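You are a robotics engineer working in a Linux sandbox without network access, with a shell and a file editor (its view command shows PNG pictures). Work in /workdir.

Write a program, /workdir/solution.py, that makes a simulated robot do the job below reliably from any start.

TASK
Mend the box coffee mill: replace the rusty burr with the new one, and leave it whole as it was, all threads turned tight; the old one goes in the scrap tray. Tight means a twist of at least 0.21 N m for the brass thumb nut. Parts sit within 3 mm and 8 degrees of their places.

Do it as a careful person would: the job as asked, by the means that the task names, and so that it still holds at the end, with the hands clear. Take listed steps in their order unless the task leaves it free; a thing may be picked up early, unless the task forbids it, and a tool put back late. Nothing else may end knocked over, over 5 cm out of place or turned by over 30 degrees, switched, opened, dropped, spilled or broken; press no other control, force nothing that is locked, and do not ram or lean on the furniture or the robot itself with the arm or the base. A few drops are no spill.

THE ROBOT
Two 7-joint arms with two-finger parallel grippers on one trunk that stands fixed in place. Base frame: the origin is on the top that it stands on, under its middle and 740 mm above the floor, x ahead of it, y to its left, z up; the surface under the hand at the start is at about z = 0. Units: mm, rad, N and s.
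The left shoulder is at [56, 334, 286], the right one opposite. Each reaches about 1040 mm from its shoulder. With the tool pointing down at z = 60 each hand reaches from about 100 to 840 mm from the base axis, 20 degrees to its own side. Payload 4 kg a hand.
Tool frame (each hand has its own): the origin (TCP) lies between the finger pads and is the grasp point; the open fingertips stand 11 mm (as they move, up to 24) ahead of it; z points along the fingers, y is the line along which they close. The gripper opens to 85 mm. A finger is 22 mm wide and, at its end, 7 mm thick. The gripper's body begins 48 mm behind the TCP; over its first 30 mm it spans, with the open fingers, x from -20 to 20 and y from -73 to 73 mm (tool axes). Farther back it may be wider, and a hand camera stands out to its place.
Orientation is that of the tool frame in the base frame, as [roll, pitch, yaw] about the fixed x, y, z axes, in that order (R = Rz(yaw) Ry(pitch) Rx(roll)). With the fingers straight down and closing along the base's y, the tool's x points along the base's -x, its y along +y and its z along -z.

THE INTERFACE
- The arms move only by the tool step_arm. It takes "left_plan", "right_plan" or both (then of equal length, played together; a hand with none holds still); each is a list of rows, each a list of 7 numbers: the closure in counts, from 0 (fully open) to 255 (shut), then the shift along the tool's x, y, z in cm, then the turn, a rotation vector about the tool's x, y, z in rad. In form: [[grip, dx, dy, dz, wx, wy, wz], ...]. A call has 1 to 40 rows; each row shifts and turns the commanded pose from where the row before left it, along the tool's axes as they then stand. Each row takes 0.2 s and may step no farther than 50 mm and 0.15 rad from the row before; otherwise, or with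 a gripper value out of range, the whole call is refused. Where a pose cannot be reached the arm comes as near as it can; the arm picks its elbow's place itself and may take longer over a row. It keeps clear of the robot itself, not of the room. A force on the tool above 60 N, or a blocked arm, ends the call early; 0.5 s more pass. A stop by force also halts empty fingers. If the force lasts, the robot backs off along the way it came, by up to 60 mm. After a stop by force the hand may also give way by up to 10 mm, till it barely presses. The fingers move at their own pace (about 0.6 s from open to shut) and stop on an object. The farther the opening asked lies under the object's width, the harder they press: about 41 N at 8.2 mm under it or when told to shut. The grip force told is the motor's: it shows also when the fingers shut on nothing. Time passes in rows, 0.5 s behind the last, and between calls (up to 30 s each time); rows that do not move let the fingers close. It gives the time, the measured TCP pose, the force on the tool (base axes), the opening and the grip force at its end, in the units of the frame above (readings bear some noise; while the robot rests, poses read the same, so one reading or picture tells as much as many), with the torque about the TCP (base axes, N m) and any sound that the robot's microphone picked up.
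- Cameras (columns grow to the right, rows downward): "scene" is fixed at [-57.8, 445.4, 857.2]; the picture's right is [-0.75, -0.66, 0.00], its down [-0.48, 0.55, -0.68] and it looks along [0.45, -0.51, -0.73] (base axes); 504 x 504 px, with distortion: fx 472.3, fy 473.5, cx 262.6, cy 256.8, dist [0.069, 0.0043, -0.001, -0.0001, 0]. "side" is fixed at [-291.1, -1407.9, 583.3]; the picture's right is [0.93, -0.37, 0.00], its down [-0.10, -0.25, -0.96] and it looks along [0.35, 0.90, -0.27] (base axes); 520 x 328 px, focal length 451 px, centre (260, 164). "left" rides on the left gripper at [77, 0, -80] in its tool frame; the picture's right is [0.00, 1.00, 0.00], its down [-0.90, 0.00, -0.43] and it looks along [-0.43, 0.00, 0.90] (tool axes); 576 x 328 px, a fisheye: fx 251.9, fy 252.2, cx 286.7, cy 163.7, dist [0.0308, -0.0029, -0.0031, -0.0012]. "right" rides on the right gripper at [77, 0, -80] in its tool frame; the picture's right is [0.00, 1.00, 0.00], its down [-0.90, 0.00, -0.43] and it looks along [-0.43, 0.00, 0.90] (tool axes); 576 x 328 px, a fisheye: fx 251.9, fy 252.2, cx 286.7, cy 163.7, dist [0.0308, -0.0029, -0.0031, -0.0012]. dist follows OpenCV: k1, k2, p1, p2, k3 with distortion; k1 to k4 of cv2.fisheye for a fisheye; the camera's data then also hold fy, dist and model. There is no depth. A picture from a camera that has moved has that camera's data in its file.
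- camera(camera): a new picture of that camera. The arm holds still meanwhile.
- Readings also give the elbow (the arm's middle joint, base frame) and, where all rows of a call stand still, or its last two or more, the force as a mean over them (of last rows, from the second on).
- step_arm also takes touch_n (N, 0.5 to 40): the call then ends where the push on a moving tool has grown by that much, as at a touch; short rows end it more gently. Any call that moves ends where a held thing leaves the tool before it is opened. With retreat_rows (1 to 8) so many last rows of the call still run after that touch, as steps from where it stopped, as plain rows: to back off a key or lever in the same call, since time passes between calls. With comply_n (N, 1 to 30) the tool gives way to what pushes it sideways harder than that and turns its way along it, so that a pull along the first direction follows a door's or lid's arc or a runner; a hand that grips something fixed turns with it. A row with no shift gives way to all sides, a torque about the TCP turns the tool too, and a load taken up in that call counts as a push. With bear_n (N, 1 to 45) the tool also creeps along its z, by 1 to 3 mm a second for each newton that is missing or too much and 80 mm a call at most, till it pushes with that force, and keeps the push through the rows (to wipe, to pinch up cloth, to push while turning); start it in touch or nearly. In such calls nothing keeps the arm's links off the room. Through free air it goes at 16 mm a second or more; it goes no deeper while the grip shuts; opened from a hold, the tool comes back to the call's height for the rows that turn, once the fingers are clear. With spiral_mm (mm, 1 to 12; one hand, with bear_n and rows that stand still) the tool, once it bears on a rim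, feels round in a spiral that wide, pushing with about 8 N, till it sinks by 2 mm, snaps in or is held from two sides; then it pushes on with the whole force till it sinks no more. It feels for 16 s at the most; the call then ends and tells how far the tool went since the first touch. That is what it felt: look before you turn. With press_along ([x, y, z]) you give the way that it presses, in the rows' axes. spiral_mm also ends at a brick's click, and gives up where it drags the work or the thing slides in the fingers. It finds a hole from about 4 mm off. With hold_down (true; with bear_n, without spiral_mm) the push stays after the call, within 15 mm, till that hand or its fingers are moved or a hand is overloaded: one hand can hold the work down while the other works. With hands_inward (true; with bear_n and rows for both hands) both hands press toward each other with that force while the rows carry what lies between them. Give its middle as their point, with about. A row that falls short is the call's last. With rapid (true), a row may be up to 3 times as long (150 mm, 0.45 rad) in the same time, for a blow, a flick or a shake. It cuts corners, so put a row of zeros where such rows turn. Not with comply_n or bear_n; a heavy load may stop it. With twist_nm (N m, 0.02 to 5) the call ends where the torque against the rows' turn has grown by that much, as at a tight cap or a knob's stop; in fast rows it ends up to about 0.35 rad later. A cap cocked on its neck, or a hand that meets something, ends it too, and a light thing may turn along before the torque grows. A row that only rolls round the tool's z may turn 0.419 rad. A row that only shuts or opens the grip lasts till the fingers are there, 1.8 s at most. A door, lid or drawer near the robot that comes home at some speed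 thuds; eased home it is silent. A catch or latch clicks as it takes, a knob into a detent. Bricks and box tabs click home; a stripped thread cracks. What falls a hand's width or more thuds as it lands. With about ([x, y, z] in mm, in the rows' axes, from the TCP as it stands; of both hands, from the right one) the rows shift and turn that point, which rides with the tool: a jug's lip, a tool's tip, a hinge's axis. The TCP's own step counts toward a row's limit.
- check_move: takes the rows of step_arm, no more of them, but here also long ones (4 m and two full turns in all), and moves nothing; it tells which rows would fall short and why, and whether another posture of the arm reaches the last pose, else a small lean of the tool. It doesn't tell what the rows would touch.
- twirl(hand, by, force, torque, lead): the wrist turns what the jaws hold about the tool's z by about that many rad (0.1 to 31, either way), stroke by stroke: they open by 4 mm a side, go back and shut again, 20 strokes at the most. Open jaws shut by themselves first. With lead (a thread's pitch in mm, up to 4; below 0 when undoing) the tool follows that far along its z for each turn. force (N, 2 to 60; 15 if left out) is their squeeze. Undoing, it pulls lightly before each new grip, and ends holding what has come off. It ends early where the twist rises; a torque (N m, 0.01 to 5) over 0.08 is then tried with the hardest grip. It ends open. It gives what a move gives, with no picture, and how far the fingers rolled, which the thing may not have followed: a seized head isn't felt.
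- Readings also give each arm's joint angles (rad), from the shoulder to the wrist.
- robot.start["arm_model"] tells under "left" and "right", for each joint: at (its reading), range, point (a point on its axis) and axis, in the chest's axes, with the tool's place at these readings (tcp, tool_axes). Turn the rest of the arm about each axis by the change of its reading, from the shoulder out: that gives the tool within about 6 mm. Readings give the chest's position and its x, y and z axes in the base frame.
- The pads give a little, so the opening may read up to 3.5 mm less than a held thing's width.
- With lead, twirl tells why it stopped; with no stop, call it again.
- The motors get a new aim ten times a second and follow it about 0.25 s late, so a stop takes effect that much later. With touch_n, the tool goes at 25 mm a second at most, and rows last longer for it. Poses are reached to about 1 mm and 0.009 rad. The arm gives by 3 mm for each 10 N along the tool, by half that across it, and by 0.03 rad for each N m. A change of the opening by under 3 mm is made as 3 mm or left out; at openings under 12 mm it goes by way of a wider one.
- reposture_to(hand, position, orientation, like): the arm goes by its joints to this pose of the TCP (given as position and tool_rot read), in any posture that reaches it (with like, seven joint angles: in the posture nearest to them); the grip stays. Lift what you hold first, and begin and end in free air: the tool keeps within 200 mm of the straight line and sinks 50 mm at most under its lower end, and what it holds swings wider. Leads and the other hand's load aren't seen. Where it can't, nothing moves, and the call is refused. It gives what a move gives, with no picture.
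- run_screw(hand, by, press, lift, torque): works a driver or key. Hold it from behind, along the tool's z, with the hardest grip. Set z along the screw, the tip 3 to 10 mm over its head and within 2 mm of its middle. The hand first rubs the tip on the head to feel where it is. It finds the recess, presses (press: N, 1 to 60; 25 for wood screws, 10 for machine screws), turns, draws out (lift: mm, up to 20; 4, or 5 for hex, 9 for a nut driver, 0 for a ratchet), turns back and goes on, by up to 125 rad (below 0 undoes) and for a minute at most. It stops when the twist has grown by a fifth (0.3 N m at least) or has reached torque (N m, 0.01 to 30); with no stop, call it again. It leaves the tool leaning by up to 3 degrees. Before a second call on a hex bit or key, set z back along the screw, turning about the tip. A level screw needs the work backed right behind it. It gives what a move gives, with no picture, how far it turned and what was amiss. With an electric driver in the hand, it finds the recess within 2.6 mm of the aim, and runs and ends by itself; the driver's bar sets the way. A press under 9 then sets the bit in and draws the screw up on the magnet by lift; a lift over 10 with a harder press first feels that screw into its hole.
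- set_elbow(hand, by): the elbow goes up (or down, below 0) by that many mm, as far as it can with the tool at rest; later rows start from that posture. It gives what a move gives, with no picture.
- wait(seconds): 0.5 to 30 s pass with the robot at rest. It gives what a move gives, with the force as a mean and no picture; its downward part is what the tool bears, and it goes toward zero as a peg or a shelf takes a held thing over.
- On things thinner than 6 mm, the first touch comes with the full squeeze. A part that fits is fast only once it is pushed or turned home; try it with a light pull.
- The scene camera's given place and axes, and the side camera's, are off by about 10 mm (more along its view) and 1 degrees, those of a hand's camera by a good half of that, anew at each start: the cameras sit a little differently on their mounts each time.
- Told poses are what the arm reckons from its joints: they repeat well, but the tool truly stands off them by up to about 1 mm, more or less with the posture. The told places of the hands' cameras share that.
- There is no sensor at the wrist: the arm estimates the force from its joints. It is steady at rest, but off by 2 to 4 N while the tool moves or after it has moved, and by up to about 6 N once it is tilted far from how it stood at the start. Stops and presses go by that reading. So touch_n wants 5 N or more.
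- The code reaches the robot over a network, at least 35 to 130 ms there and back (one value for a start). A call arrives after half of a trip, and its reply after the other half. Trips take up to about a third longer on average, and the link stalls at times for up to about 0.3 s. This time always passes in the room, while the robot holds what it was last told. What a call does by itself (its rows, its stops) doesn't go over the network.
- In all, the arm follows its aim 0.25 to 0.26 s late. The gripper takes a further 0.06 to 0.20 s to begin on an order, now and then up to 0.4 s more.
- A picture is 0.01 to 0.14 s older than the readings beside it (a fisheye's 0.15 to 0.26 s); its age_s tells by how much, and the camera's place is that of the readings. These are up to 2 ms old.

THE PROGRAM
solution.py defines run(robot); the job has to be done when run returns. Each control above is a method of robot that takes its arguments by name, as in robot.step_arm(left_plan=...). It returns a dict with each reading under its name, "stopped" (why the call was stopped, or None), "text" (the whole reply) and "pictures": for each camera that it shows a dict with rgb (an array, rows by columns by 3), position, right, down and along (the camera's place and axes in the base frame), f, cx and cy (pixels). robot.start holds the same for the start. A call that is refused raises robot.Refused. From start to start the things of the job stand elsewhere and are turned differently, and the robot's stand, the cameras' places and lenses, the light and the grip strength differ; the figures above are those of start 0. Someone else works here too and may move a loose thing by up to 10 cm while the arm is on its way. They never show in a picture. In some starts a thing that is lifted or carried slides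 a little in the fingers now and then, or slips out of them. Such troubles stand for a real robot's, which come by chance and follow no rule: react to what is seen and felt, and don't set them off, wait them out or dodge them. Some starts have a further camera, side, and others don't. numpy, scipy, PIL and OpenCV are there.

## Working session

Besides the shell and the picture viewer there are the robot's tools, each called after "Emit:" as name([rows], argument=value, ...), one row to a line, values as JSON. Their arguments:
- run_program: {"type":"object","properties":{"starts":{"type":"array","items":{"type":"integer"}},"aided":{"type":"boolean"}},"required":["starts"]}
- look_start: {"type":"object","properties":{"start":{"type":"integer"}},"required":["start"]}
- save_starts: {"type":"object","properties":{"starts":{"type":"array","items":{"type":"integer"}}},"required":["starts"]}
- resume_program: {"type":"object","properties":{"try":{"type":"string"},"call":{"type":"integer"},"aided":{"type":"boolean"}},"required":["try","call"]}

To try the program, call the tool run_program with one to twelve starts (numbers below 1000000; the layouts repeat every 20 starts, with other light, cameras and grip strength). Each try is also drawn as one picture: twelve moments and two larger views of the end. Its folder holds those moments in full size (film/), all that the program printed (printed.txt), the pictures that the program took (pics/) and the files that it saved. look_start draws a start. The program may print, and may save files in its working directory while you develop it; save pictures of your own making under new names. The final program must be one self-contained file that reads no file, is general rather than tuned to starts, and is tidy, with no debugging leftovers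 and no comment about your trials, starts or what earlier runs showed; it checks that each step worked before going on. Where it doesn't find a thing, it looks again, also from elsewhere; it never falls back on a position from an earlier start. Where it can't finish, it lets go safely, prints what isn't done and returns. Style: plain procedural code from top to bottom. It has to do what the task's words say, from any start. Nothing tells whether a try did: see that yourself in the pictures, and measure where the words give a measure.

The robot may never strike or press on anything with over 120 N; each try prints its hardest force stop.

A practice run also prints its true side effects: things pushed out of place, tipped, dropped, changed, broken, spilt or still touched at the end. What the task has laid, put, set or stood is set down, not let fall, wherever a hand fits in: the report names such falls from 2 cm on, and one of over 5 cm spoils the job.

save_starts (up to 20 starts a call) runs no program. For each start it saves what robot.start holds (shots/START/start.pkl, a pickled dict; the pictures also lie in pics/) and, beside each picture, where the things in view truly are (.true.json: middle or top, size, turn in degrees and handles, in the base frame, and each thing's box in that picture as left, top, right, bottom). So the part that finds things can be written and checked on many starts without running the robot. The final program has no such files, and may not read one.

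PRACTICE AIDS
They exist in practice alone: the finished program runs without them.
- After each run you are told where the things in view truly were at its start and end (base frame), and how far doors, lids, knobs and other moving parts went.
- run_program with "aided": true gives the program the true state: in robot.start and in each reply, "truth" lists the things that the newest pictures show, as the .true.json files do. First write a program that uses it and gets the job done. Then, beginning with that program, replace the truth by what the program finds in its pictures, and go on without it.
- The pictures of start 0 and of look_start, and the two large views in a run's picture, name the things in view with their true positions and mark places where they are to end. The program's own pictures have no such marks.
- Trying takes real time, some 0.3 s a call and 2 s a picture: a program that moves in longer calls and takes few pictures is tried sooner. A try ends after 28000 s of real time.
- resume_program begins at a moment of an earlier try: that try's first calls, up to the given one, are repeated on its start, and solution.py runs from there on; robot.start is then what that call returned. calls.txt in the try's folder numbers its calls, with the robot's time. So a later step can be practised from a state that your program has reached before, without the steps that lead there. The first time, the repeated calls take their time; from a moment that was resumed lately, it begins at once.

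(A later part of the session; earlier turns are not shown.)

View /tmp/a.png

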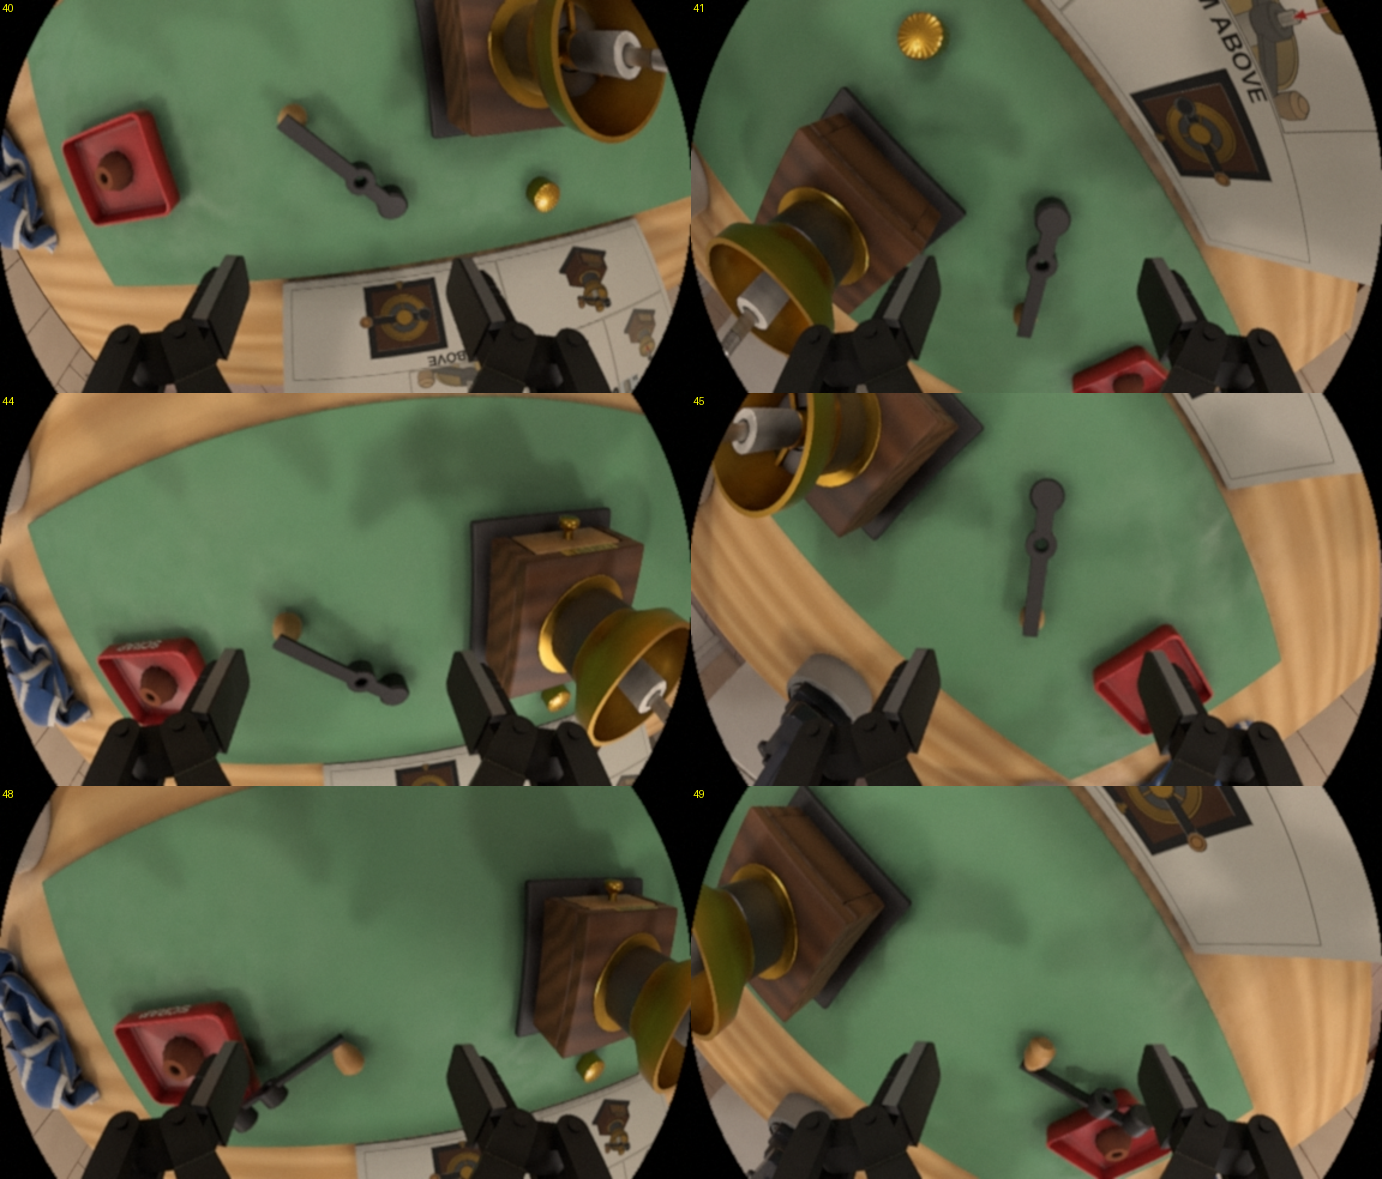

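```bash
cd /workdir && ls && wc -l src/*.py && cat src/p4b_lost.py
```

```text
bak
build.sh
cg.py
crops.py
dry.py
dump.py
e.py
ed.py
loc.py
loc2.py
mont.py
pics
runs
shots
solution.py
src
start0
t1.py
t10.py
t11.py
t12.py
t13.py
t14.py
t15.py
t16.py
t17.py
t18.py
t19.py
t2.py
t3.py
t4.py
t5.py
t6.py
t7.py
t8.py
t9.py
tab.py
tq.py
tr
vlib.py
xlib.py
   239 src/aided.py
    31 src/drops.py
    28 src/exp_t.py
  1770 src/main.py
   202 src/p1_shapes.py
   182 src/p2_pictures.py
   273 src/p3_arm.py
   251 src/p4_find.py
   184 src/p4b_lost.py
   678 src/p5_job.py
    37 src/slips.py
    77 src/tail.py
  3952 total


# ---------------------------------------------------------------- finding a part that has fallen or been moved

GAZE = np.array([-0.43, 0, 0.9])  # the hand camera's line of sight, in the tool frame
CELL = 3.0
TUMBLING = np.diag([3.0, 3, 3, 10, 10, 10])


def postures(name):
    """The orientations in which a part is looked for."""
    if name == 'crank':
        leans = [turn('x', 90), turn('x', -90)] + [turn('y', pitch) for pitch in (-10, 0, 10, 20, 186)]
        return [turn('z', yaw) @ lean for lean in leans for yaw in range(0, 360, 10)]
    return [turn('z', yaw) @ turn('x', tilt) for tilt in np.arange(0, 91 if name == 'sleeve' else 181, 22.5)
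            for yaw in np.linspace(0, 360, int(15 * np.sin(np.radians(tilt))) + 1, endpoint=False)]


def resting_places(name, point, radius, others):
    """For each posture, the places of the part's foot near the point at which it lies on something or on the shaft."""
    outline = all_edges(SHAPES[name], spacing=6)[0]
    outline = outline[np.hypot(outline[:, 0], outline[:, 1]) > 6]
    middle = MIDDLES[name]
    pad, side, top = int(np.linalg.norm(outline - middle, axis=1).max() / CELL) + 2, int(radius / CELL), 60
    grid = np.mgrid[-side - pad:side + pad + 1, -side - pad:side + pad + 1, -pad:top + pad]
    cells = at_height(point, 0) + CELL * np.moveaxis(grid, 0, -1)
    solid = cells[..., 2] < np.where(on_board(cells, 0), BOARD_TOP, 0) - 1
    for shape, pose in others:
        solid |= distance(shape, pose, cells) < -0.8
    shaft = [at_height(S['at']['mill'][0], z) for z in np.arange(S['seats'][name], SHAFT_TOP, CELL)]
    for axes in postures(name):
        blocked = np.zeros((2 * side + 1, 2 * side + 1, top), bool)
        for x, y, z in np.unique(((outline - middle) @ axes.T / CELL).round().astype(int), axis=0) + pad:
            blocked |= solid[x:x + 2 * side + 1, y:y + 2 * side + 1, z:z + top]
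        feet = cells[pad:-pad, pad:-pad, pad + 1:-pad][blocked[..., :-1] & ~blocked[..., 1:]] - axes @ middle
        if len(feet):
            yield axes, feet
        if axes[2, 2] > 0.9 and apart(point, shaft[0]) < radius:
            yield axes, np.array(shaft)


def without_known_edges(view):
    """The view with those edges blanked that the known things explain."""
    fresh = np.ones_like(view['clear'])
    for name, pose in S['at'].items():
        points = visible_edges(SHAPES[name], pose, eye_of(view), things(name))[0]
        for pixel in project(view, placed(pose, points)).round().astype(int):
            cv2.circle(fresh, pixel.tolist(), 2, 0, -1)
    return {**view, 'clear': view['clear'] * fresh}


def weigh(views, shape, pose, others):
    """The evidence for a pose in the views, which grows with the edges that it explains, its likeness, and the pose."""
    alike = in_view = 0.0
    for view in views:
        points, directions = visible_edges(shape, pose, eye_of(view), others)
        counts = agreement(view, placed(pose, points), directions @ pose[1].T)
        alike, in_view = alike + counts[0], in_view + counts[1]
    return alike - 0.3 * in_view, alike / (in_view + 10), pose


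def fit_anyhow(views, name, point, radius):
    """The evidence, likeness and pose of the best fit of a part that lies in any way near the point."""
    shape, tries = SHAPES[name], []
    others = [entry for entry in things(name) if apart(entry[1][0], point) < radius + 160]
    blanked = [without_known_edges(view) for view in views]
    for axes, feet in resting_places(name, point, radius, others):
        pose = np.median(feet, axis=0), axes
        shifts = (feet - pose[0])[:, None]
        scores = sum(match(view, pose, visible_edges(shape, pose, eye_of(view), (), 5), shifts, 'coarse')
                     for view in blanked)
        second = np.where(np.linalg.norm(feet - feet[scores.argmax()], axis=1) > 8, scores, -1).argmax()
        tries += [(scores[best], 0, (feet[best], axes)) for best in {scores.argmax(), second}]
    for count, reaches in ((60, (4, 2.5)), (8, (3, 2, 1.5))):
        tries = [weigh(blanked, shape, refine(views, shape, pose, TUMBLING, others, reaches), others)
                 for _, _, pose in sorted(tries, key=lambda entry: -entry[0])[:count]]
    tries = [entry for entry in tries if any(may_be(view, name, entry[2]) for view in views)]
    if not tries:
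        return 0, 0, None
    best = max(tries, key=lambda entry: entry[0])
    (foot, axes), waist = best[2], 3 if name == 'crank' else MIDDLES[name][2]
    flipped = foot + 2 * waist * axes[:, 2], axes @ turn('x', 180)  # upside down, the outline is much the same
    refitted = refine(views, shape, flipped, TUMBLING, others, (6, 5, 4, 3, 2, 1.5))
    return max(best, *(weigh(blanked, shape, pose, others) for pose in (flipped, refitted)), key=lambda entry: entry[0])


def viewpoints(point, bearing):
    """Stations from which the camera sees a point from this side: slanting ones, if the sight is free, then steep."""
    for aside, height, margin in ((140, 165, 18), (70, 200, 5), (80, max(200, 290 - point[2]), -np.inf)):
        eye = point + aside * turn('z', bearing)[:, 0] + height * UP
        if room(line(point, eye, 5)[7:, :3]) > margin:
            for lean, yaw in product((0, 25, 45), hand_yaws(eye, bearing - 180, 30)):
                if (point - eye) @ tool_axes(yaw, lean) @ GAZE > 0.93 * np.linalg.norm(point - eye):
                    yield tool_at(eye, yaw, lean, CAMERA)


def look_round(point):
    """Near pictures of a place from three sides, or from those that the arm can reach."""
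    views, S['opening'] = [], 85
    for bearing in (170, 50, -70):
        for station in viewpoints(point, bearing):
            if approachable(*station) and hand_room(station, 85, least=15) > 15:
                try:
                    travel(*station)
                    views.append(look())
                except Stuck:
                    pass
                break
    return views


def changes(view, before):
    """The places at or beyond the board's edges that look otherwise than in an earlier picture from the same place."""
    ground = unproject(view, view['pixels'], BOARD_TOP)
    then, near = sample(before['colours'], project(before, ground)), np.ones((3, 3), np.uint8)
    change = np.maximum(view['colours'] - cv2.dilate(then, near), cv2.erode(then, near) - view['colours']).max(axis=2)
    beside = ~on_board(ground, 20) & on_board(ground, -250)
    beside &= (100 < ground[..., 0]) & (ground[..., 0] < S['far_edge'] + 50)
    return [point for point, area in patches(view, (change > 0.14) & beside & (before['clear'] > 0), 15) if area < 5000]


def suspects(last):
    """The places where a lost part may lie: what is strange or new in the pictures, and things that could hold it."""
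    def nearest(points):
        return sorted(points, key=lambda point: apart(point, last))

    holders = [S['at'][name][0] + rise * UP
               for name, rise in (('mill', 95), ('hopper', 15), ('tray', 15)) if name in S['at']]
    yield from nearest(strangers(look_down_on(last, 420)))[:3]
    yield from [point for point in nearest(holders) if apart(point, last) < 70]
    for view, before in zip(overviews(), S['overviews']):
        yield from nearest(strangers(view) + changes(view, before))[:4]
    yield from nearest(holders + [at_height(last, 20)])


def loose_parts():
    return [name for name in PARTS if name in S['at'] and name not in S['stack'] + S['astray']]


def examine(name, point):
    """The evidence, likeness and pose of a part near a point. In falling it may have pushed its neighbours away."""
    views = look_round(point)
    if not views:
        return 0, 0, None
    doubted = {other: S['at'].pop(other) for other in loose_parts() if apart(S['at'][other][0], point) < 110
               and not any(recognise(view, other, S['at'][other], 25) for view in views)}
    evidence, score, pose = fit_anyhow(views, name, point, 55)
    S['at'].update(doubted)
    if name == 'new burr' and pose:  # it mirrors the board, so its edges are faint
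        middle = placed(pose, MIDDLES[name])
        score += 0.1 * any(apart(middle, odd) < 15 for view in views for odd in strangers(view))
    return evidence, score, pose


def hunt(name):
    """Find a part that isn't where it was thought to be: at its seat on the shaft, or lying anywhere in any way."""
    last, axes = S['at'].pop(name, (AHEAD, np.eye(3)))
    if name in S['stack']:
        S['stack'].remove(name)
    if apart(last, S['at']['mill'][0]) < 100 and last[2] > 50:
        S['opening'] = 85
        travel(at_height(S['at']['mill'][0], 215), -90, 0)
        view = look()
        if check_mill(view) and check_on_shaft(view, name, axes):
            S['stack'].append(name)
            return
    tried, best = [], (0.4, None)
    sure = 0.56 if name in ('nut', 'sleeve') else 0.44  # small round parts match other things more easily
    for point in suspects(last):
        if all(apart(point, other) > 25 for other in tried):
            tried.append(point)
            evidence, score, pose = examine(name, point)
            best = max(best, (score, pose), key=lambda entry: entry[0])
            if score > sure or (score > SEEN and evidence > 80):
                best = score, pose
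                break
    if best[1] is None:
        raise Stuck(f'the {name} is not to be seen')
    for other in loose_parts():
        if overlaps(name, best[1], other):
            del S['at'][other]
    S['at'][name] = best[1]
    reach = (placed(best[1], OUTLINES[name]) @ [1, 0, -0.3]).max() - 10  # it shows that the leaflet stands no nearer
    S['far_edge'] = max(S['far_edge'], min(reach, S['board_edge'] + 15))
```

```bash
cd /workdir && cat src/p5_job.py
```

```text
# ---------------------------------------------------------------- taking and putting parts

CLEAR = 50.0  # a lift that clears whatever lies on the board
OVER_BOARD = BOARD_TOP + CLEAR
OVER_SHAFT = SHAFT_TOP + 16


def foot_offset(name):
    """Where a part's foot is in the tool frame when it is held as meant."""
    part = PARTS[name]
    return tool_axes(0, part['lean']).T @ [-part['back'], 0, -part['up']]


def wide(width):
    return min(width + 16, 85)


def easy_yaw(name):
    """The yaw at which the wrist has most room to take a part."""
    return -60 if PARTS[name]['lean'] else -90


def take_hold(name):
    (position, axes), pose = tool_pose(), S['at'].pop(name)
    S.update(held=name, held_width=S['read']['right_width'], grasp=(axes.T @ (pose[0] - position), axes.T @ pose[1]))
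    if name in S['stack']:
        S['stack'].remove(name)


def seize(name, width, doubt=3):
    """Shut the fingers on a part. Tells whether they stopped at its width; if not, they open again."""
    opening = S['opening']
    if abs(set_opening(width - doubt - 6) - width) > doubt:
        set_opening(opening)
        return False
    take_hold(name)
    return True


def let_go():
    S['at'][S['held']], S['held'] = held_pose(), None
    set_opening(min(S['held_width'] + 9, 85))


def check_grasp(view):
    """Measure how the held part sits in the fingers. Tells whether it is upright and where it was gripped."""
    shape, (position, axes), before = SHAPES[S['held']], tool_pose(), held_pose()
    sideways = axes[:, 1]
    freedom = np.array([[*0.7 * sideways, 0, 0, 0], [*1.5 * np.cross(sideways, UP), 0, 0, 0], [0, 0, 0, 0, 0, 3],
                        [0, 0, 1.5, 0, 0, 0], [0, 0, 0, *2 * sideways]])
    fits = [refine([view], shape, (before[0] - drop * UP, before[1]), freedom[:count], reaches=(5, 4, 3, 2, 1.5))
            for drop, count in ((0, 4), (0, 5), (4, 5), (8, 5))]
    doubts = np.array([0, 0.07, 0.09, 0.11]) * (1.8 if S['held'] == 'new burr' else 1)  # its bright teeth mislead
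    scores = [likeness(view, shape, fit) - doubt for fit, doubt in zip(fits, doubts)]
    if max(scores) < 0.3:
        return False
    pose = fits[np.argmax(scores)]
    S['grasp'] = axes.T @ (pose[0] - position), axes.T @ pose[1]
    return tilt_of(pose) < 6 and apart(pose[0], before[0]) < 6


def carry(point, yaw, lean):
    travel(*tool_at(point, yaw, lean, S['grasp'][0]))


def lower(point, force):
    """Bring the held part's foot down to a point till it touches. Gives how far above the point it stopped."""
    for _ in range(3):
        before = held_pose()[0][2]
        straight(tool_at(point - 7 * UP, S['yaw'], S['lean'], S['grasp'][0])[0], 5, touch_n=force)
        height = held_pose()[0][2]
        if height < point[2] + 2 or height > before - 1:
            break
    return height - point[2]


def has_room(station, margin):
    """Whether the held part and the hand keep a margin at this station, and the part can be taken up there again."""
    (position, yaw, lean), opening = station, wide(round(S['held_width']))
    tool = position, tool_axes(yaw, lean)
    part, hand = placed(held_pose(tool), OUTLINES[S['held']]), placed(tool, hand_points(opening))
    passed = [station, (position, yaw, 0)] if lean > 50 else [station]
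    wanting_room = [foot for other, (foot, _) in S['at'].items() if other in ('new burr', 'ring', *S['astray'])]
    return (all(reachable(position + rise * UP, *angles) for _, *angles in passed for rise in (0, 170))
            and on_board(part, 25).all()
            and (margin < 10 or on_board(hand[hand[:, 2] < OVER_BOARD], -40).all())
            and all(np.linalg.norm(part - foot, axis=1).min() > 2.7 * margin for foot in wanting_room)
            and all(hand_room(place, opening, least=margin / 2) > margin / 2 for place in passed)
            and room_above(part) > margin
            and room_to_take(S['held'], held_pose(tool), 8) > 3)


def free_spot(wanted, lean, avoid):
    """The (position, yaw, lean) that sets the held part on a place of the board with room, as near as may be."""
    name, near = S['held'], held_pose()[0]
    if name in ('nut', 'sleeve') and apart(near, S['at']['mill'][0]) < 70:
        near = near + [160, 0, 0]  # should they fall, these roll off the table, except toward the leaflet
    points = np.array([[x, y, BOARD_TOP] for x in np.arange(120, 700, 15) for y in np.arange(-400, 380, 15)])
    points = points[on_board(points, 30 + PARTS[name]['width'] / 2)]
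    points = sorted(points, key=lambda point: apart(point, near) + 0.3 * point[1])
    for margin, point in product((29, 18, 6), points):
        if room(point[None] + 10 * UP) < min(margin + 10, 29) or any(apart(point, other) < 50 for other in avoid):
            continue
        for yaw in hand_yaws(point, wanted, 30)[:12 if lean > 50 or margin < 29 else 2]:
            axes = tool_axes(yaw, lean)
            lowest = (placed(S['grasp'], OUTLINES[name]) @ axes[2]).min()
            station = at_height(point - axes @ S['grasp'][0], BOARD_TOP - lowest), yaw, lean
            if has_room(station, margin):
                return station
    if lean > 50:  # a steeper hand needs less room
        return free_spot(wanted, lean - 15, avoid)
    raise Stuck(f'there is no room to put the {name} down')


def touch_down(wanted, lean):
    """Bring the held part down on a free spot of the board, with the tool at about this yaw and this lean."""
    avoid = list(S['shunned'])
    for _ in range(5):
        position, yaw, lean = free_spot(wanted, lean, avoid)
        avoid.append(held_pose((position, tool_axes(yaw, lean)))[0])
        try:
            travel(position + CLEAR * UP, yaw, lean)
        except Stuck:
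            continue
        if lower(avoid[-1], 6) < 10:
            return
        straight(position + CLEAR * UP, 15)
    raise Stuck(f"something is in the way wherever the {S['held']} is put down")


def put_down(wanted, lean):
    touch_down(wanted, lean)
    let_go()
    straight(S['aim'][0] + CLEAR * UP, 30)


def usual_yaw(name, pose, barred=()):
    """The yaw at which to take an upright part; the crank is taken along its arm."""
    part, (foot, axes) = PARTS[name], pose
    if name == 'crank':
        spin = heading(S['at']['mill'][1][:, 0]) + S['headings'][name] - heading(axes[:, 0])
        yaws = sorted(hand_yaws(foot, heading(axes[:, 0]), 180), key=lambda yaw: abs(wrap(yaw + spin + 110)))
    else:
        yaws = hand_yaws(foot, easy_yaw(name))
    yaws = [yaw for yaw in yaws if all(abs(yaw - other) > 15 for other in barred)] or yaws
    return best_yaw(foot, yaws, part['lean'], foot_offset(name), wide(part['width']), name)


def room_to_take(name, pose, spare=0):
    """The hand's room for the usual grip on a part that stands here, if that is in reach with some to spare."""
    part, foot = PARTS[name], at_height(pose[0], floor_under(pose[0]))
    try:
        station = tool_at(foot, usual_yaw(name, (foot, pose[1])), part['lean'], foot_offset(name))
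    except Stuck:
        return -np.inf
    if not reachable(station[0] + 60 * UP, *station[1:], slack=-spare):
        return -np.inf
    return hand_room(station, wide(part['width']), name)


def stands_free(name):
    """Whether a loose part stands upright on the floor, in reach and with room for the usual grip."""
    pose = S['at'][name]
    return tilt_of(pose) < 14 and pose[0][2] < floor_under(pose[0]) + 4.5 and room_to_take(name, pose) > 2


def approach(name, barred):
    """Hover over a part, ready to take it, and look. Tells whether it stands just below the hand."""
    if name not in S['at'] or (name not in S['stack'] and not stands_free(name)):
        recover(name)
        return False
    part, (foot, axes) = PARTS[name], S['at'][name]
    height = max(OVER_SHAFT - 10, foot[2] + 30) if name in S['stack'] else OVER_BOARD
    S['opening'] = wide(part['width'])
    travel(*tool_at(at_height(foot, height), usual_yaw(name, (foot, axes), barred), part['lean'], foot_offset(name)))
    view = look()
    if name in S['stack'] and not check_mill(view):
        return False
    if not (check_on_shaft(view, name, axes) if name in S['stack'] else recognise(view, name, (foot, axes), 25)):
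        recover(name)
        return False
    swing = wrap(heading(S['at'][name][1][:, 0]) - heading(axes[:, 0])) if name == 'crank' else 0
    return apart(S['at'][name][0], foot) < 8 and abs(swing) < 10


def descend(position):
    """Lower the open hand gently. Tells whether it got there."""
    for _ in range(3):
        if straight(position, 5, touch_n=10) or tool_pose()[0][2] < position[2] + 2:
            break
    return tool_pose()[0][2] < position[2] + 3


def pick_up(name):
    """Take a part from the shaft or the board and lift it clear."""
    part, barred = PARTS[name], []
    for _ in range(12):
        if name == 'nut' and name in S['stack']:
            unscrew_nut()
            return
        if not approach(name, barred):
            continue
        (foot, axes), hover, threaded = S['at'][name], S['aim'][0], name in S['stack']
        yaw = S['yaw'] + (wrap(heading(axes[:, 0]) - S['yaw'], 180) if name == 'crank' else 0)
        position = tool_at(foot, yaw, part['lean'], foot_offset(name))[0]
        move((at_height(position, hover[2]), yaw, part['lean'], 20))
        if descend(position) and seize(name, part['width']):
            if threaded:
                draw_off()
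            else:
                straight(at_height(S['aim'][0], hover[2]), 12)
            return
        straight(at_height(S['aim'][0], hover[2]), 20)
        barred.append(yaw)
        if len(barred) % 2 == 0:
            recover(name)
    raise Stuck(f'the {name} could not be taken')


def draw_off():
    """Slide the held part up the shaft, stopping if it binds, so that the mill isn't dragged along."""
    for _ in range(5):
        if straight(S['aim'][0] + (OVER_SHAFT - held_pose(S['aim'])[0][2]) * UP, 5, touch_n=12):
            return
    raise Stuck(f"the {S['held']} binds on the shaft")


def check_set_down(name):
    if not recognise(look(), name, S['at'][name], 15):
        recover(name)


def set_aside(name, wanted=None):
    put_down(S['yaw'] if wanted is None else wanted, PARTS[name]['lean'])
    check_set_down(name)
    return name not in S['stack']


def is_scrapped(name):
    middle = placed(S['at'][name], MIDDLES[name])
    return name == 'old burr' and in_tray(middle, 8) and middle[2] < TRAY_FLOOR + 19


def scrap(name):
    """Set the held part down in the middle of the tray."""
    lean = PARTS[name]['lean']
    for _ in range(4):
        middle = at_height(S['at']['tray'][0], TRAY_FLOOR)
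        yaw = best_yaw(middle, hand_yaws(middle, easy_yaw(name)), lean, S['grasp'][0], PARTS[name]['width'] + 9)
        carry(at_height(middle, OVER_BOARD), yaw, lean)
        score, pose = search(look(), SHAPES['tray'], S['at']['tray'], 15, (0,), in_hand())
        if score < 0.3:
            seek(spot_tray, 'tray')
            continue
        S['at']['tray'] = at_height(pose[0], BOARD_TOP), pose[1]
        if apart(pose[0], middle) < 6 and lower(middle, 6) < 10:
            let_go()
            straight(S['aim'][0] + CLEAR * UP, 30)
            check_set_down(name)
            return is_scrapped(name)
    raise Stuck(f'the {name} could not be set down in the tray')


def line_up(name, yaw):
    """Bring the held part up to the shaft and look at both. Tells whether the part sits well in the fingers."""
    lean = PARTS[name]['lean']
    aside = -60 * tool_axes(yaw, 0)[:, 0] if lean else 0  # from straight above, the part would hide the mill
    for _ in range(4):
        carry(at_height(S['at']['mill'][0] + aside, OVER_SHAFT), yaw, lean)
        view = look()
        if not check_grasp(view):
            return False
        if check_mill(view):
            return True
    raise Stuck('the mill does not stay in its place')


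def spin_needed(name):
    """How far the hand has to turn to give the crank or the hopper the heading that it had on the mill."""
    if name not in S['headings']:
        return 0.0
    return wrap(heading(S['at']['mill'][1][:, 0]) + S['headings'][name] - heading(held_pose()[1][:, 0]))


def slide_on(name):
    """Lower the held part over the shaft onto its seat, let go and check how it sits."""
    lean, seat = PARTS[name]['lean'], at_height(S['at']['mill'][0], PARTS[name]['seat'])
    if name in S['headings']:
        wanted = wrap(S['yaw'] + spin_needed(name) + 110) - 110
        yaws = hand_yaws(seat, wanted, 120 if name == 'hopper' else 360)
    else:
        yaws = hand_yaws(seat, easy_yaw(name))
    if not yaws:
        set_aside(name, 10)
        return False
    opening = wide(PARTS[name]['width'])
    if not check_grasp(look()) or not line_up(name, best_yaw(seat, yaws, lean, S['grasp'][0], opening)):
        set_aside(name)
        return False
    seat = at_height(S['at']['mill'][0], PARTS[name]['seat'])
    yaw = S['yaw'] + np.clip(wrap(spin_needed(name), 120), -15, 15)
    move(*[(*tool_at(at_height(seat, z), yaw, lean, S['grasp'][0]), 12) for z in (OVER_SHAFT, SHAFT_TOP + 8)])
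    for force in (8, 10, 14):
        short = lower(seat, force)
        if short < 5:
            break
        if short + seat[2] > SHAFT_TOP - 8:
            send([STILL] * 2, bear_n=8, spiral_mm=5, press_along=list(map(float, S['aim'][1].T @ -UP)))
            seat = at_height(held_pose()[0], seat[2])
    else:
        draw_off()
        set_aside(name)
        return False
    if name == 'ring':  # it has play round the burr
        straight(S['aim'][0] + at_height(seat - held_pose()[0], 0), 5, touch_n=10)
    let_go()
    S['stack'].append(name)
    straight(S['aim'][0] + (OVER_SHAFT + 2 - seat[2]) * UP, 30)
    view = look()
    return (check_mill(view) and check_on_shaft(view, name, S['at'][name][1])
            and apart(S['at'][name][0], S['at']['mill'][0]) < 2.2)


def bring(name, put):
    """Take a part and put it somewhere, again if it slips out or doesn't end up right."""
    for attempt in range(8):
        try:
            if S['held'] != name:
                pick_up(name)
            if put(name):
                return
            if attempt % 2 and not S['held']:
                recover(name)
        except Slipped:
            print(f'The {name} slipped out of the fingers.')
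            recover(name)
            if is_scrapped(name) or (put is set_aside and name not in S['stack']):
                return
    raise Stuck(f'the {name} could not be brought to its place')


# ---------------------------------------------------------------- righting a part that has fallen

def on_shaft(name):
    """Whether the shaft passes through a part's bore."""
    bore = placed(S['at'][name], 7 * UP)
    return apart(bore, S['at']['mill'][0]) < 9 and tilt_of(S['at'][name]) < 35 and 60 < bore[2] < SHAFT_TOP + 5


def holds(name):
    """Ways to hold a part: its point between the pads, its width there, and whether that is by its ends."""
    if name == 'crank':
        return [(np.array([0, 0, 8]), 22, False), (np.array([63.7, 0, 22]), 20, False)][:1 if on_shaft(name) else 2]
    if name == 'hopper':
        return [(np.array([0, 0, 31]), 79, False)]
    return [(MIDDLES[name], PARTS[name]['width'] - 1, False), (MIDDLES[name], round(2 * MIDDLES[name][2]), True)]


def righting_lean(name, grasp, width):
    """The lean at which to set down a part so held, and its fault: the tilt left and the hand in the way."""
    leans = np.arange(-30, 71, 5)
    ups = np.stack([np.sin(np.radians(leans)), 0 * leans, -np.cos(np.radians(leans))])
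    upright = grasp[1][:, 2] @ ups
    tilts = np.degrees(np.arccos(np.clip(abs(upright) if name == 'sleeve' else upright, -1, 1)))
    drops = (placed(grasp, OUTLINES[name]) @ ups).min(axis=0) - (hand_points(width) @ ups).min(axis=0)
    faults = tilts + 0.05 * abs(leans) + 8 * np.maximum(drops - 2, 0)
    return int(leans[faults.argmin()]), faults.min()


def rescue_grips(name):
    """The grips on a part however it lies, as (fault, (position, yaw, lean), width), the best first."""
    (foot, axes), grips = S['at'][name], []
    for point, width, by_ends in holds(name):
        point = foot + axes @ point
        for yaw in hand_yaws(point, -90):
            slant = np.degrees(np.arcsin(min(abs(tool_axes(yaw, 0)[:, 1] @ axes[:, 2]), 1)))
            slant = 90 - slant if by_ends else slant
            asides = (0, -5, 5, -9, 9, -13, 13) if abs(axes[2, 2]) < 0.6 and not by_ends else (0, -5, 5, -9, 9)
            for lean, aside, depth in product(range(-30, 61, 15), asides, (11, 7, 4)) if slant < 45 else ():
                station, tool = tool_at(point, yaw, lean, [aside, 0, fingertip(width) - depth]), tool_axes(yaw, lean)
                if (hand_points(width) @ tool[2]).min() + station[0][2] > floor_under(point) + 1.5:
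                    fault = righting_lean(name, (tool.T @ (foot - station[0]), tool.T @ axes), width)[1]
                    fault += slant + 4 * max(slant - 20, 0)
                    fault += 0.2 * aside ** 2 + 0.4 * (11 - depth) ** 2 + 0.1 * abs(lean) + 0.02 * abs(yaw + 90)
                    grips.append((fault, station, width))
    return sorted(grips, key=lambda grip: grip[0])


def choose_grip(name, least, barred):
    """The station, width and opening of the best grip that is in reach, has that much room and hasn't failed before."""
    lowest, best, pose = np.inf, None, S['at'][name]
    if not on_shaft(name) and room_above(placed(pose, OUTLINES[name]) + 10 * UP, name) < -2.5:
        return None
    for fault, station, width in rescue_grips(name):
        position, yaw, lean = station
        fault += 40 * sum(np.linalg.norm(position - tried[0]) < 8 and abs(yaw - tried[1]) + abs(lean - tried[2]) < 20
                          for tried in barred)
        if fault >= lowest or not approachable(*station):
            continue
        for opening in (min(width + 6, 85), min(width + 14, 85)):
            gap = hand_room(station, opening, name, least=least)
            if gap < least:
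                break
            hand = placed((position, tool_axes(yaw, lean)), hand_points(opening))
            total = fault + 8 * max(4 - gap, 0) + 8 * (opening < width + 8)
            if total < lowest and distance(SHAPES[name], pose, hand).min() > 0:
                lowest, best = total, (station, width, opening)
    return best


def stand_up(name, width):
    """Set the held part down upright. If that takes a new hold, the open fingers keep it from rolling off."""
    lean = righting_lean(name, S['grasp'], width)[0]
    touch_down(S['yaw'], lean)
    middle, half_way = placed(held_pose(), MIDDLES[name]), lean > 50 and 60 < tilt_of(held_pose()) < 120
    let_go()
    if half_way and name != 'crank':
        offset = [0, 0, fingertip(width) - 7]
        arc = (4, 50), (4, 20), (0, -10)
        move(*[(*tool_at(middle + rise * UP, S['yaw'], lean, offset), 5) for rise, lean in arc])
        if seize(name, width, 6):
            straight(S['aim'][0] + CLEAR * UP, 12)
            put_down(S['yaw'], righting_lean(name, S['grasp'], width)[0])
            return
    straight(S['aim'][0] + CLEAR * UP, 15)


def rescue(name, least, barred):
    """Take a part however it lies and stand it on a free spot. Tells whether there was a grip to try."""
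    pose, threaded, grip = S['at'][name], on_shaft(name), choose_grip(name, least, barred)
    if grip is None:
        return False
    (position, yaw, lean), width, S['opening'] = grip
    barred.append(grip[0])
    travel(position + CLEAR * UP, yaw, lean)
    if descend(position) and seize(name, width, 6):
        if threaded:
            bore, upright = placed(pose, 7 * UP), righting_lean(name, S['grasp'], width)[0]
            offset = tool_axes(yaw, lean).T @ (bore - position)
            move((*tool_at(at_height(S['at']['mill'][0], bore[2]), yaw, upright, offset), 5), touch_n=12)
        lifted = S['aim'][0] + (OVER_SHAFT + 5 - pose[0][2] if threaded else CLEAR) * UP
        if any(straight(lifted, 5, touch_n=10) for _ in range(3)):
            stand_up(name, width)
        else:
            straight(position, 5, touch_n=6)
            let_go()
    return True


def in_the_way(name):
    """The part without which the hand would get at a stray one: the top one on the mill, or a loose one nearby."""
    known, foot = S['at'], S['at'][name][0]
    for group in [S['stack'][1:]] + [[other] for other in loose_parts()]:
        if group and 30 * (group[0] not in S['stack']) <= apart(known[group[0]][0], foot) < 160:
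            S['at'] = {other: pose for other, pose in known.items() if other not in group}
            grip, S['at'] = choose_grip(name, 1.0, []), known
            if grip:
                return group[-1]
    return None


def free_stray(name, barred):
    """Do the next thing that helps to stand a stray part on a free spot: take it, or clear the way to it."""
    foot = S['at'][name][0]
    S['shunned'].append(foot)
    if rescue(name, 1.0, barred):
        return
    other = in_the_way(name)
    if other:
        inside = other == 'hopper' and apart(foot, S['at'][other][0]) < 35
        S['shunned'].append(S['at'][other][0])
        bring(other, set_aside)
        S['at'][name] = S['at'][other if inside else name]
        return
    for _ in range(3):
        if rescue(name, 1.0, barred) or rescue(name, -0.8, barred):
            return
        S['far_edge'] = min(S['far_edge'] + 6, S['board_edge'] + 15)  # the hand feels its way along the leaflet
    raise Stuck(f'the hand cannot get at the {name}')


def recover(name):
    """Find a part that has gone astray and stand it up on the board, moving and putting back what is in the way."""
    stack, barred = [part for part in S['stack'] if part != name], []
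    S['astray'].append(name)
    for _ in range(12):
        position = S['aim'][0]
        straight(at_height(position, max(position[2], 215 if apart(position, S['at']['mill'][0]) < 120 else 90)), 20)
        hunt(name)
        if name in S['stack'] or is_scrapped(name) or stands_free(name):
            break
        try:
            free_stray(name, barred)
        except Slipped:
            print(f'The {name} slipped out of the fingers.')
    else:
        raise Stuck(f'the {name} could not be stood up')
    S['shunned'], S['far_edge'] = [], S['board_edge']
    S['astray'].remove(name)
    if 'new burr' in stack:
        for part in stack[len(S['stack']):]:
            bring(part, slide_on)


# ---------------------------------------------------------------- the thumb nut

PITCH = 1.2
STROKE = 5.6  # rad
TIGHT = 0.21  # N m


def at_nut(height, yaw):
    return tool_at(at_height(S['at']['mill'][0], height), yaw, 0, foot_offset('nut'))


def grip_nut():
    if abs(set_opening(PARTS['nut']['width'] - 9) - PARTS['nut']['width']) > 3:
        raise Stuck('the nut is not between the fingers')


def new_grip(height, yaw):
    """Ease off, open, roll back to the start of a stroke and grip the nut again at this height."""
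    move((*at_nut(height, S['yaw']), 10), touch_n=30)
    set_opening(PARTS['nut']['width'] + 10)
    roll(np.radians(S['yaw'] - yaw))
    trim_aim()
    move((*at_nut(height, yaw), 10))
    grip_nut()


def bear(depth):
    """Aim deeper by so many mm, or higher below 0. Gives how far the hand rose."""
    before = tool_pose()[0][2]
    send([[0, 0, depth / 10, 0, 0, 0]])
    return tool_pose()[0][2] - before


def unscrew_nut():
    """Turn the nut off stroke by stroke under a light pull, and end holding it."""
    S['first_yaw'] = heading(S['at']['mill'][0] - SHOULDER) - 30 - np.degrees(STROKE)
    S['opening'], height = wide(PARTS['nut']['width']), S['seats']['nut']
    for _ in range(4):
        travel(*at_nut(OVER_SHAFT + 4, S['first_yaw']))
        if check_mill(look()):
            break
    move((*at_nut(height, S['first_yaw']), 5), touch_n=10)
    grip_nut()
    for stroke in range(14):
        before, tight = tool_pose()[0][2], height == PARTS['nut']['seat']
        bear(3.5 if tight else -3.5)  # bearing down keeps the mill from turning along
        roll(-STROKE)
        height += PITCH * STROKE / (2 * np.pi)
        loose = not tight and (tool_pose()[0][2] > before + 2.2 or S['read']['right_contact_force'][2] > -3.5)
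        if loose and tool_pose()[0][2] + bear(-3) > before + 3.8:
            if 'strokes' not in S:
                S['strokes'], S['seats']['nut'] = stroke, height
            S['at']['nut'] = tool_pose()[0] - PARTS['nut']['up'] * UP, np.eye(3)
            take_hold('nut')
            return
        new_grip(height, S['first_yaw'])
    raise Stuck('the nut does not come off')


def start_nut(name):
    """Set the held nut on the shaft and turn it by a stroke. Tells whether its thread has taken."""
    last_yaw = S['first_yaw'] + np.degrees(STROKE)
    if not check_grasp(look()) or not line_up(name, -90):
        set_aside(name)
        return False
    roll(np.radians(S['yaw'] - last_yaw))
    middle = S['at']['mill'][0]
    move((*tool_at(at_height(middle, SHAFT_TOP + 5), last_yaw, 0, S['grasp'][0]), 10))
    if lower(at_height(middle, S['seats'][name]), 6) > 3:
        send([STILL] * 2, bear_n=8, spiral_mm=4)
    bear(2.2)
    roll(STROKE, twist_nm=0.7)
    if bear(S['aim'][0][2] - tool_pose()[0][2] - 3.5) > 1.5:
        draw_off()
        roll(np.radians(S['yaw'] + 90))
        return False
    S['at'][name], S['held'] = held_pose(), None
    S['stack'].append(name)
    return True


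def is_tight(twists, stroke_done):
    """Whether the twist stands well over what was read while the nut ran free, or stays over it as the pads slip."""
    over = np.array(twists) - np.median(twists[:16])
    slipping = stroke_done and np.mean(over[-8:]) > 0.8 * TIGHT and max(over[-16:]) > 1.4 * TIGHT
    return min(over[-2:]) > 2 * TIGHT or slipping


def tighten_nut():
    """Run the nut down as many strokes as it surely took, then go on in small steps till it is tight."""
    last_yaw, twists = S['first_yaw'] + np.degrees(STROKE), []
    for stroke in range(1, S['strokes'] + 4):
        new_grip(max(S['seats']['nut'] - stroke * PITCH * STROKE / (2 * np.pi), PARTS['nut']['seat']), last_yaw)
        twists.append(S['read']['right_torque'][2])
        if stroke < S['strokes'] and roll(STROKE, twist_nm=0.5):
            continue
        bear(4)  # bearing down keeps the mill from turning along
        while S['yaw'] > S['first_yaw'] + 5 and not is_tight(twists, False):
            roll(0.2 if max(twists[-3:]) < np.median(twists) + 0.15 else 0.1)
            twists.append(S['read']['right_torque'][2])
        if is_tight(twists, True):
            S['seats']['nut'] = PARTS['nut']['seat']
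            set_opening(wide(PARTS['nut']['width']))
            straight(at_height(S['aim'][0], 225), 20)
            return
    raise Stuck('the nut does not get tight')


# ---------------------------------------------------------------- the job

def final_check():
    """Look the mill and the tray over, and name what is not as it should be."""
    travel(at_height(S['at']['mill'][0], 225), -90, 0)
    view = look()
    check_mill(view)
    amiss = [name for name in ('nut', 'crank', 'hopper') if not check_on_shaft(view, name, S['at'][name][1])]
    view = look_down_on(S['at']['tray'][0], 260, -90)
    if not spot_tray(view):
        seek(spot_tray, 'tray')
        view = look_down_on(S['at']['tray'][0], 260, -90)
    if not recognise(view, 'old burr', S['at']['tray'], 35):
        hunt('old burr')
    if not is_scrapped('old burr'):
        amiss.append('old burr')
    if amiss:
        raise Stuck('not seen in place at the end: ' + ', '.join(amiss))


def withdraw():
    """Put down whatever is still held, if need be on the first thing under it, open the hand and lift it clear."""
    try:
        if S['held']:
            try:
                put_down(S['yaw'], S['lean'])
            except Stuck:
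                straight(at_height(AHEAD, max(S['aim'][0][2], 230)), 20, touch_n=10)
                straight(at_height(S['aim'][0], 0), 5, touch_n=6)
    except Slipped:
        print('A part slipped out of the fingers as it was being put down.')
    S['held'] = None
    set_opening(wide(S['read']['right_width']))
    straight(at_height(S['aim'][0], max(S['aim'][0][2], 260)), 25)


def run(robot):
    S.update(robot=robot, read=robot.start, mount=np.zeros(6), at={}, held=None, opening=85, fixes=0, headings={},
             astray=[], shunned=[], seats={name: part['seat'] for name, part in PARTS.items()},
             stack=['old burr', 'ring', 'hopper', 'sleeve', 'crank', 'nut'], far_edge=440)
    S['aim'] = tool_pose()
    S.update(yaw=wrap(heading(S['aim'][1][:, 1]) - 90), lean=0.0)
    step = 'finding the things'
    try:
        park_left_arm()
        untwist()
        survey()
        step = 'taking the mill apart'
        while len(S['stack']) > 1:
            bring(S['stack'][-1], set_aside)
        step = 'scrapping the old burr'
        bring('old burr', scrap)
        step = 'putting the mill together with the new burr'
        for name in ('new burr', 'ring', 'hopper', 'sleeve', 'crank'):
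            bring(name, slide_on)
        step = 'tightening the nut'
        bring('nut', start_nut)
        tighten_nut()
        step = 'the last look'
        final_check()
        print('The mill is mended and the old burr lies in the scrap tray.')
    except (Stuck, Slipped, robot.Refused) as trouble:
        print(f'Not done, from {step} on: {trouble}')
    withdraw()
```

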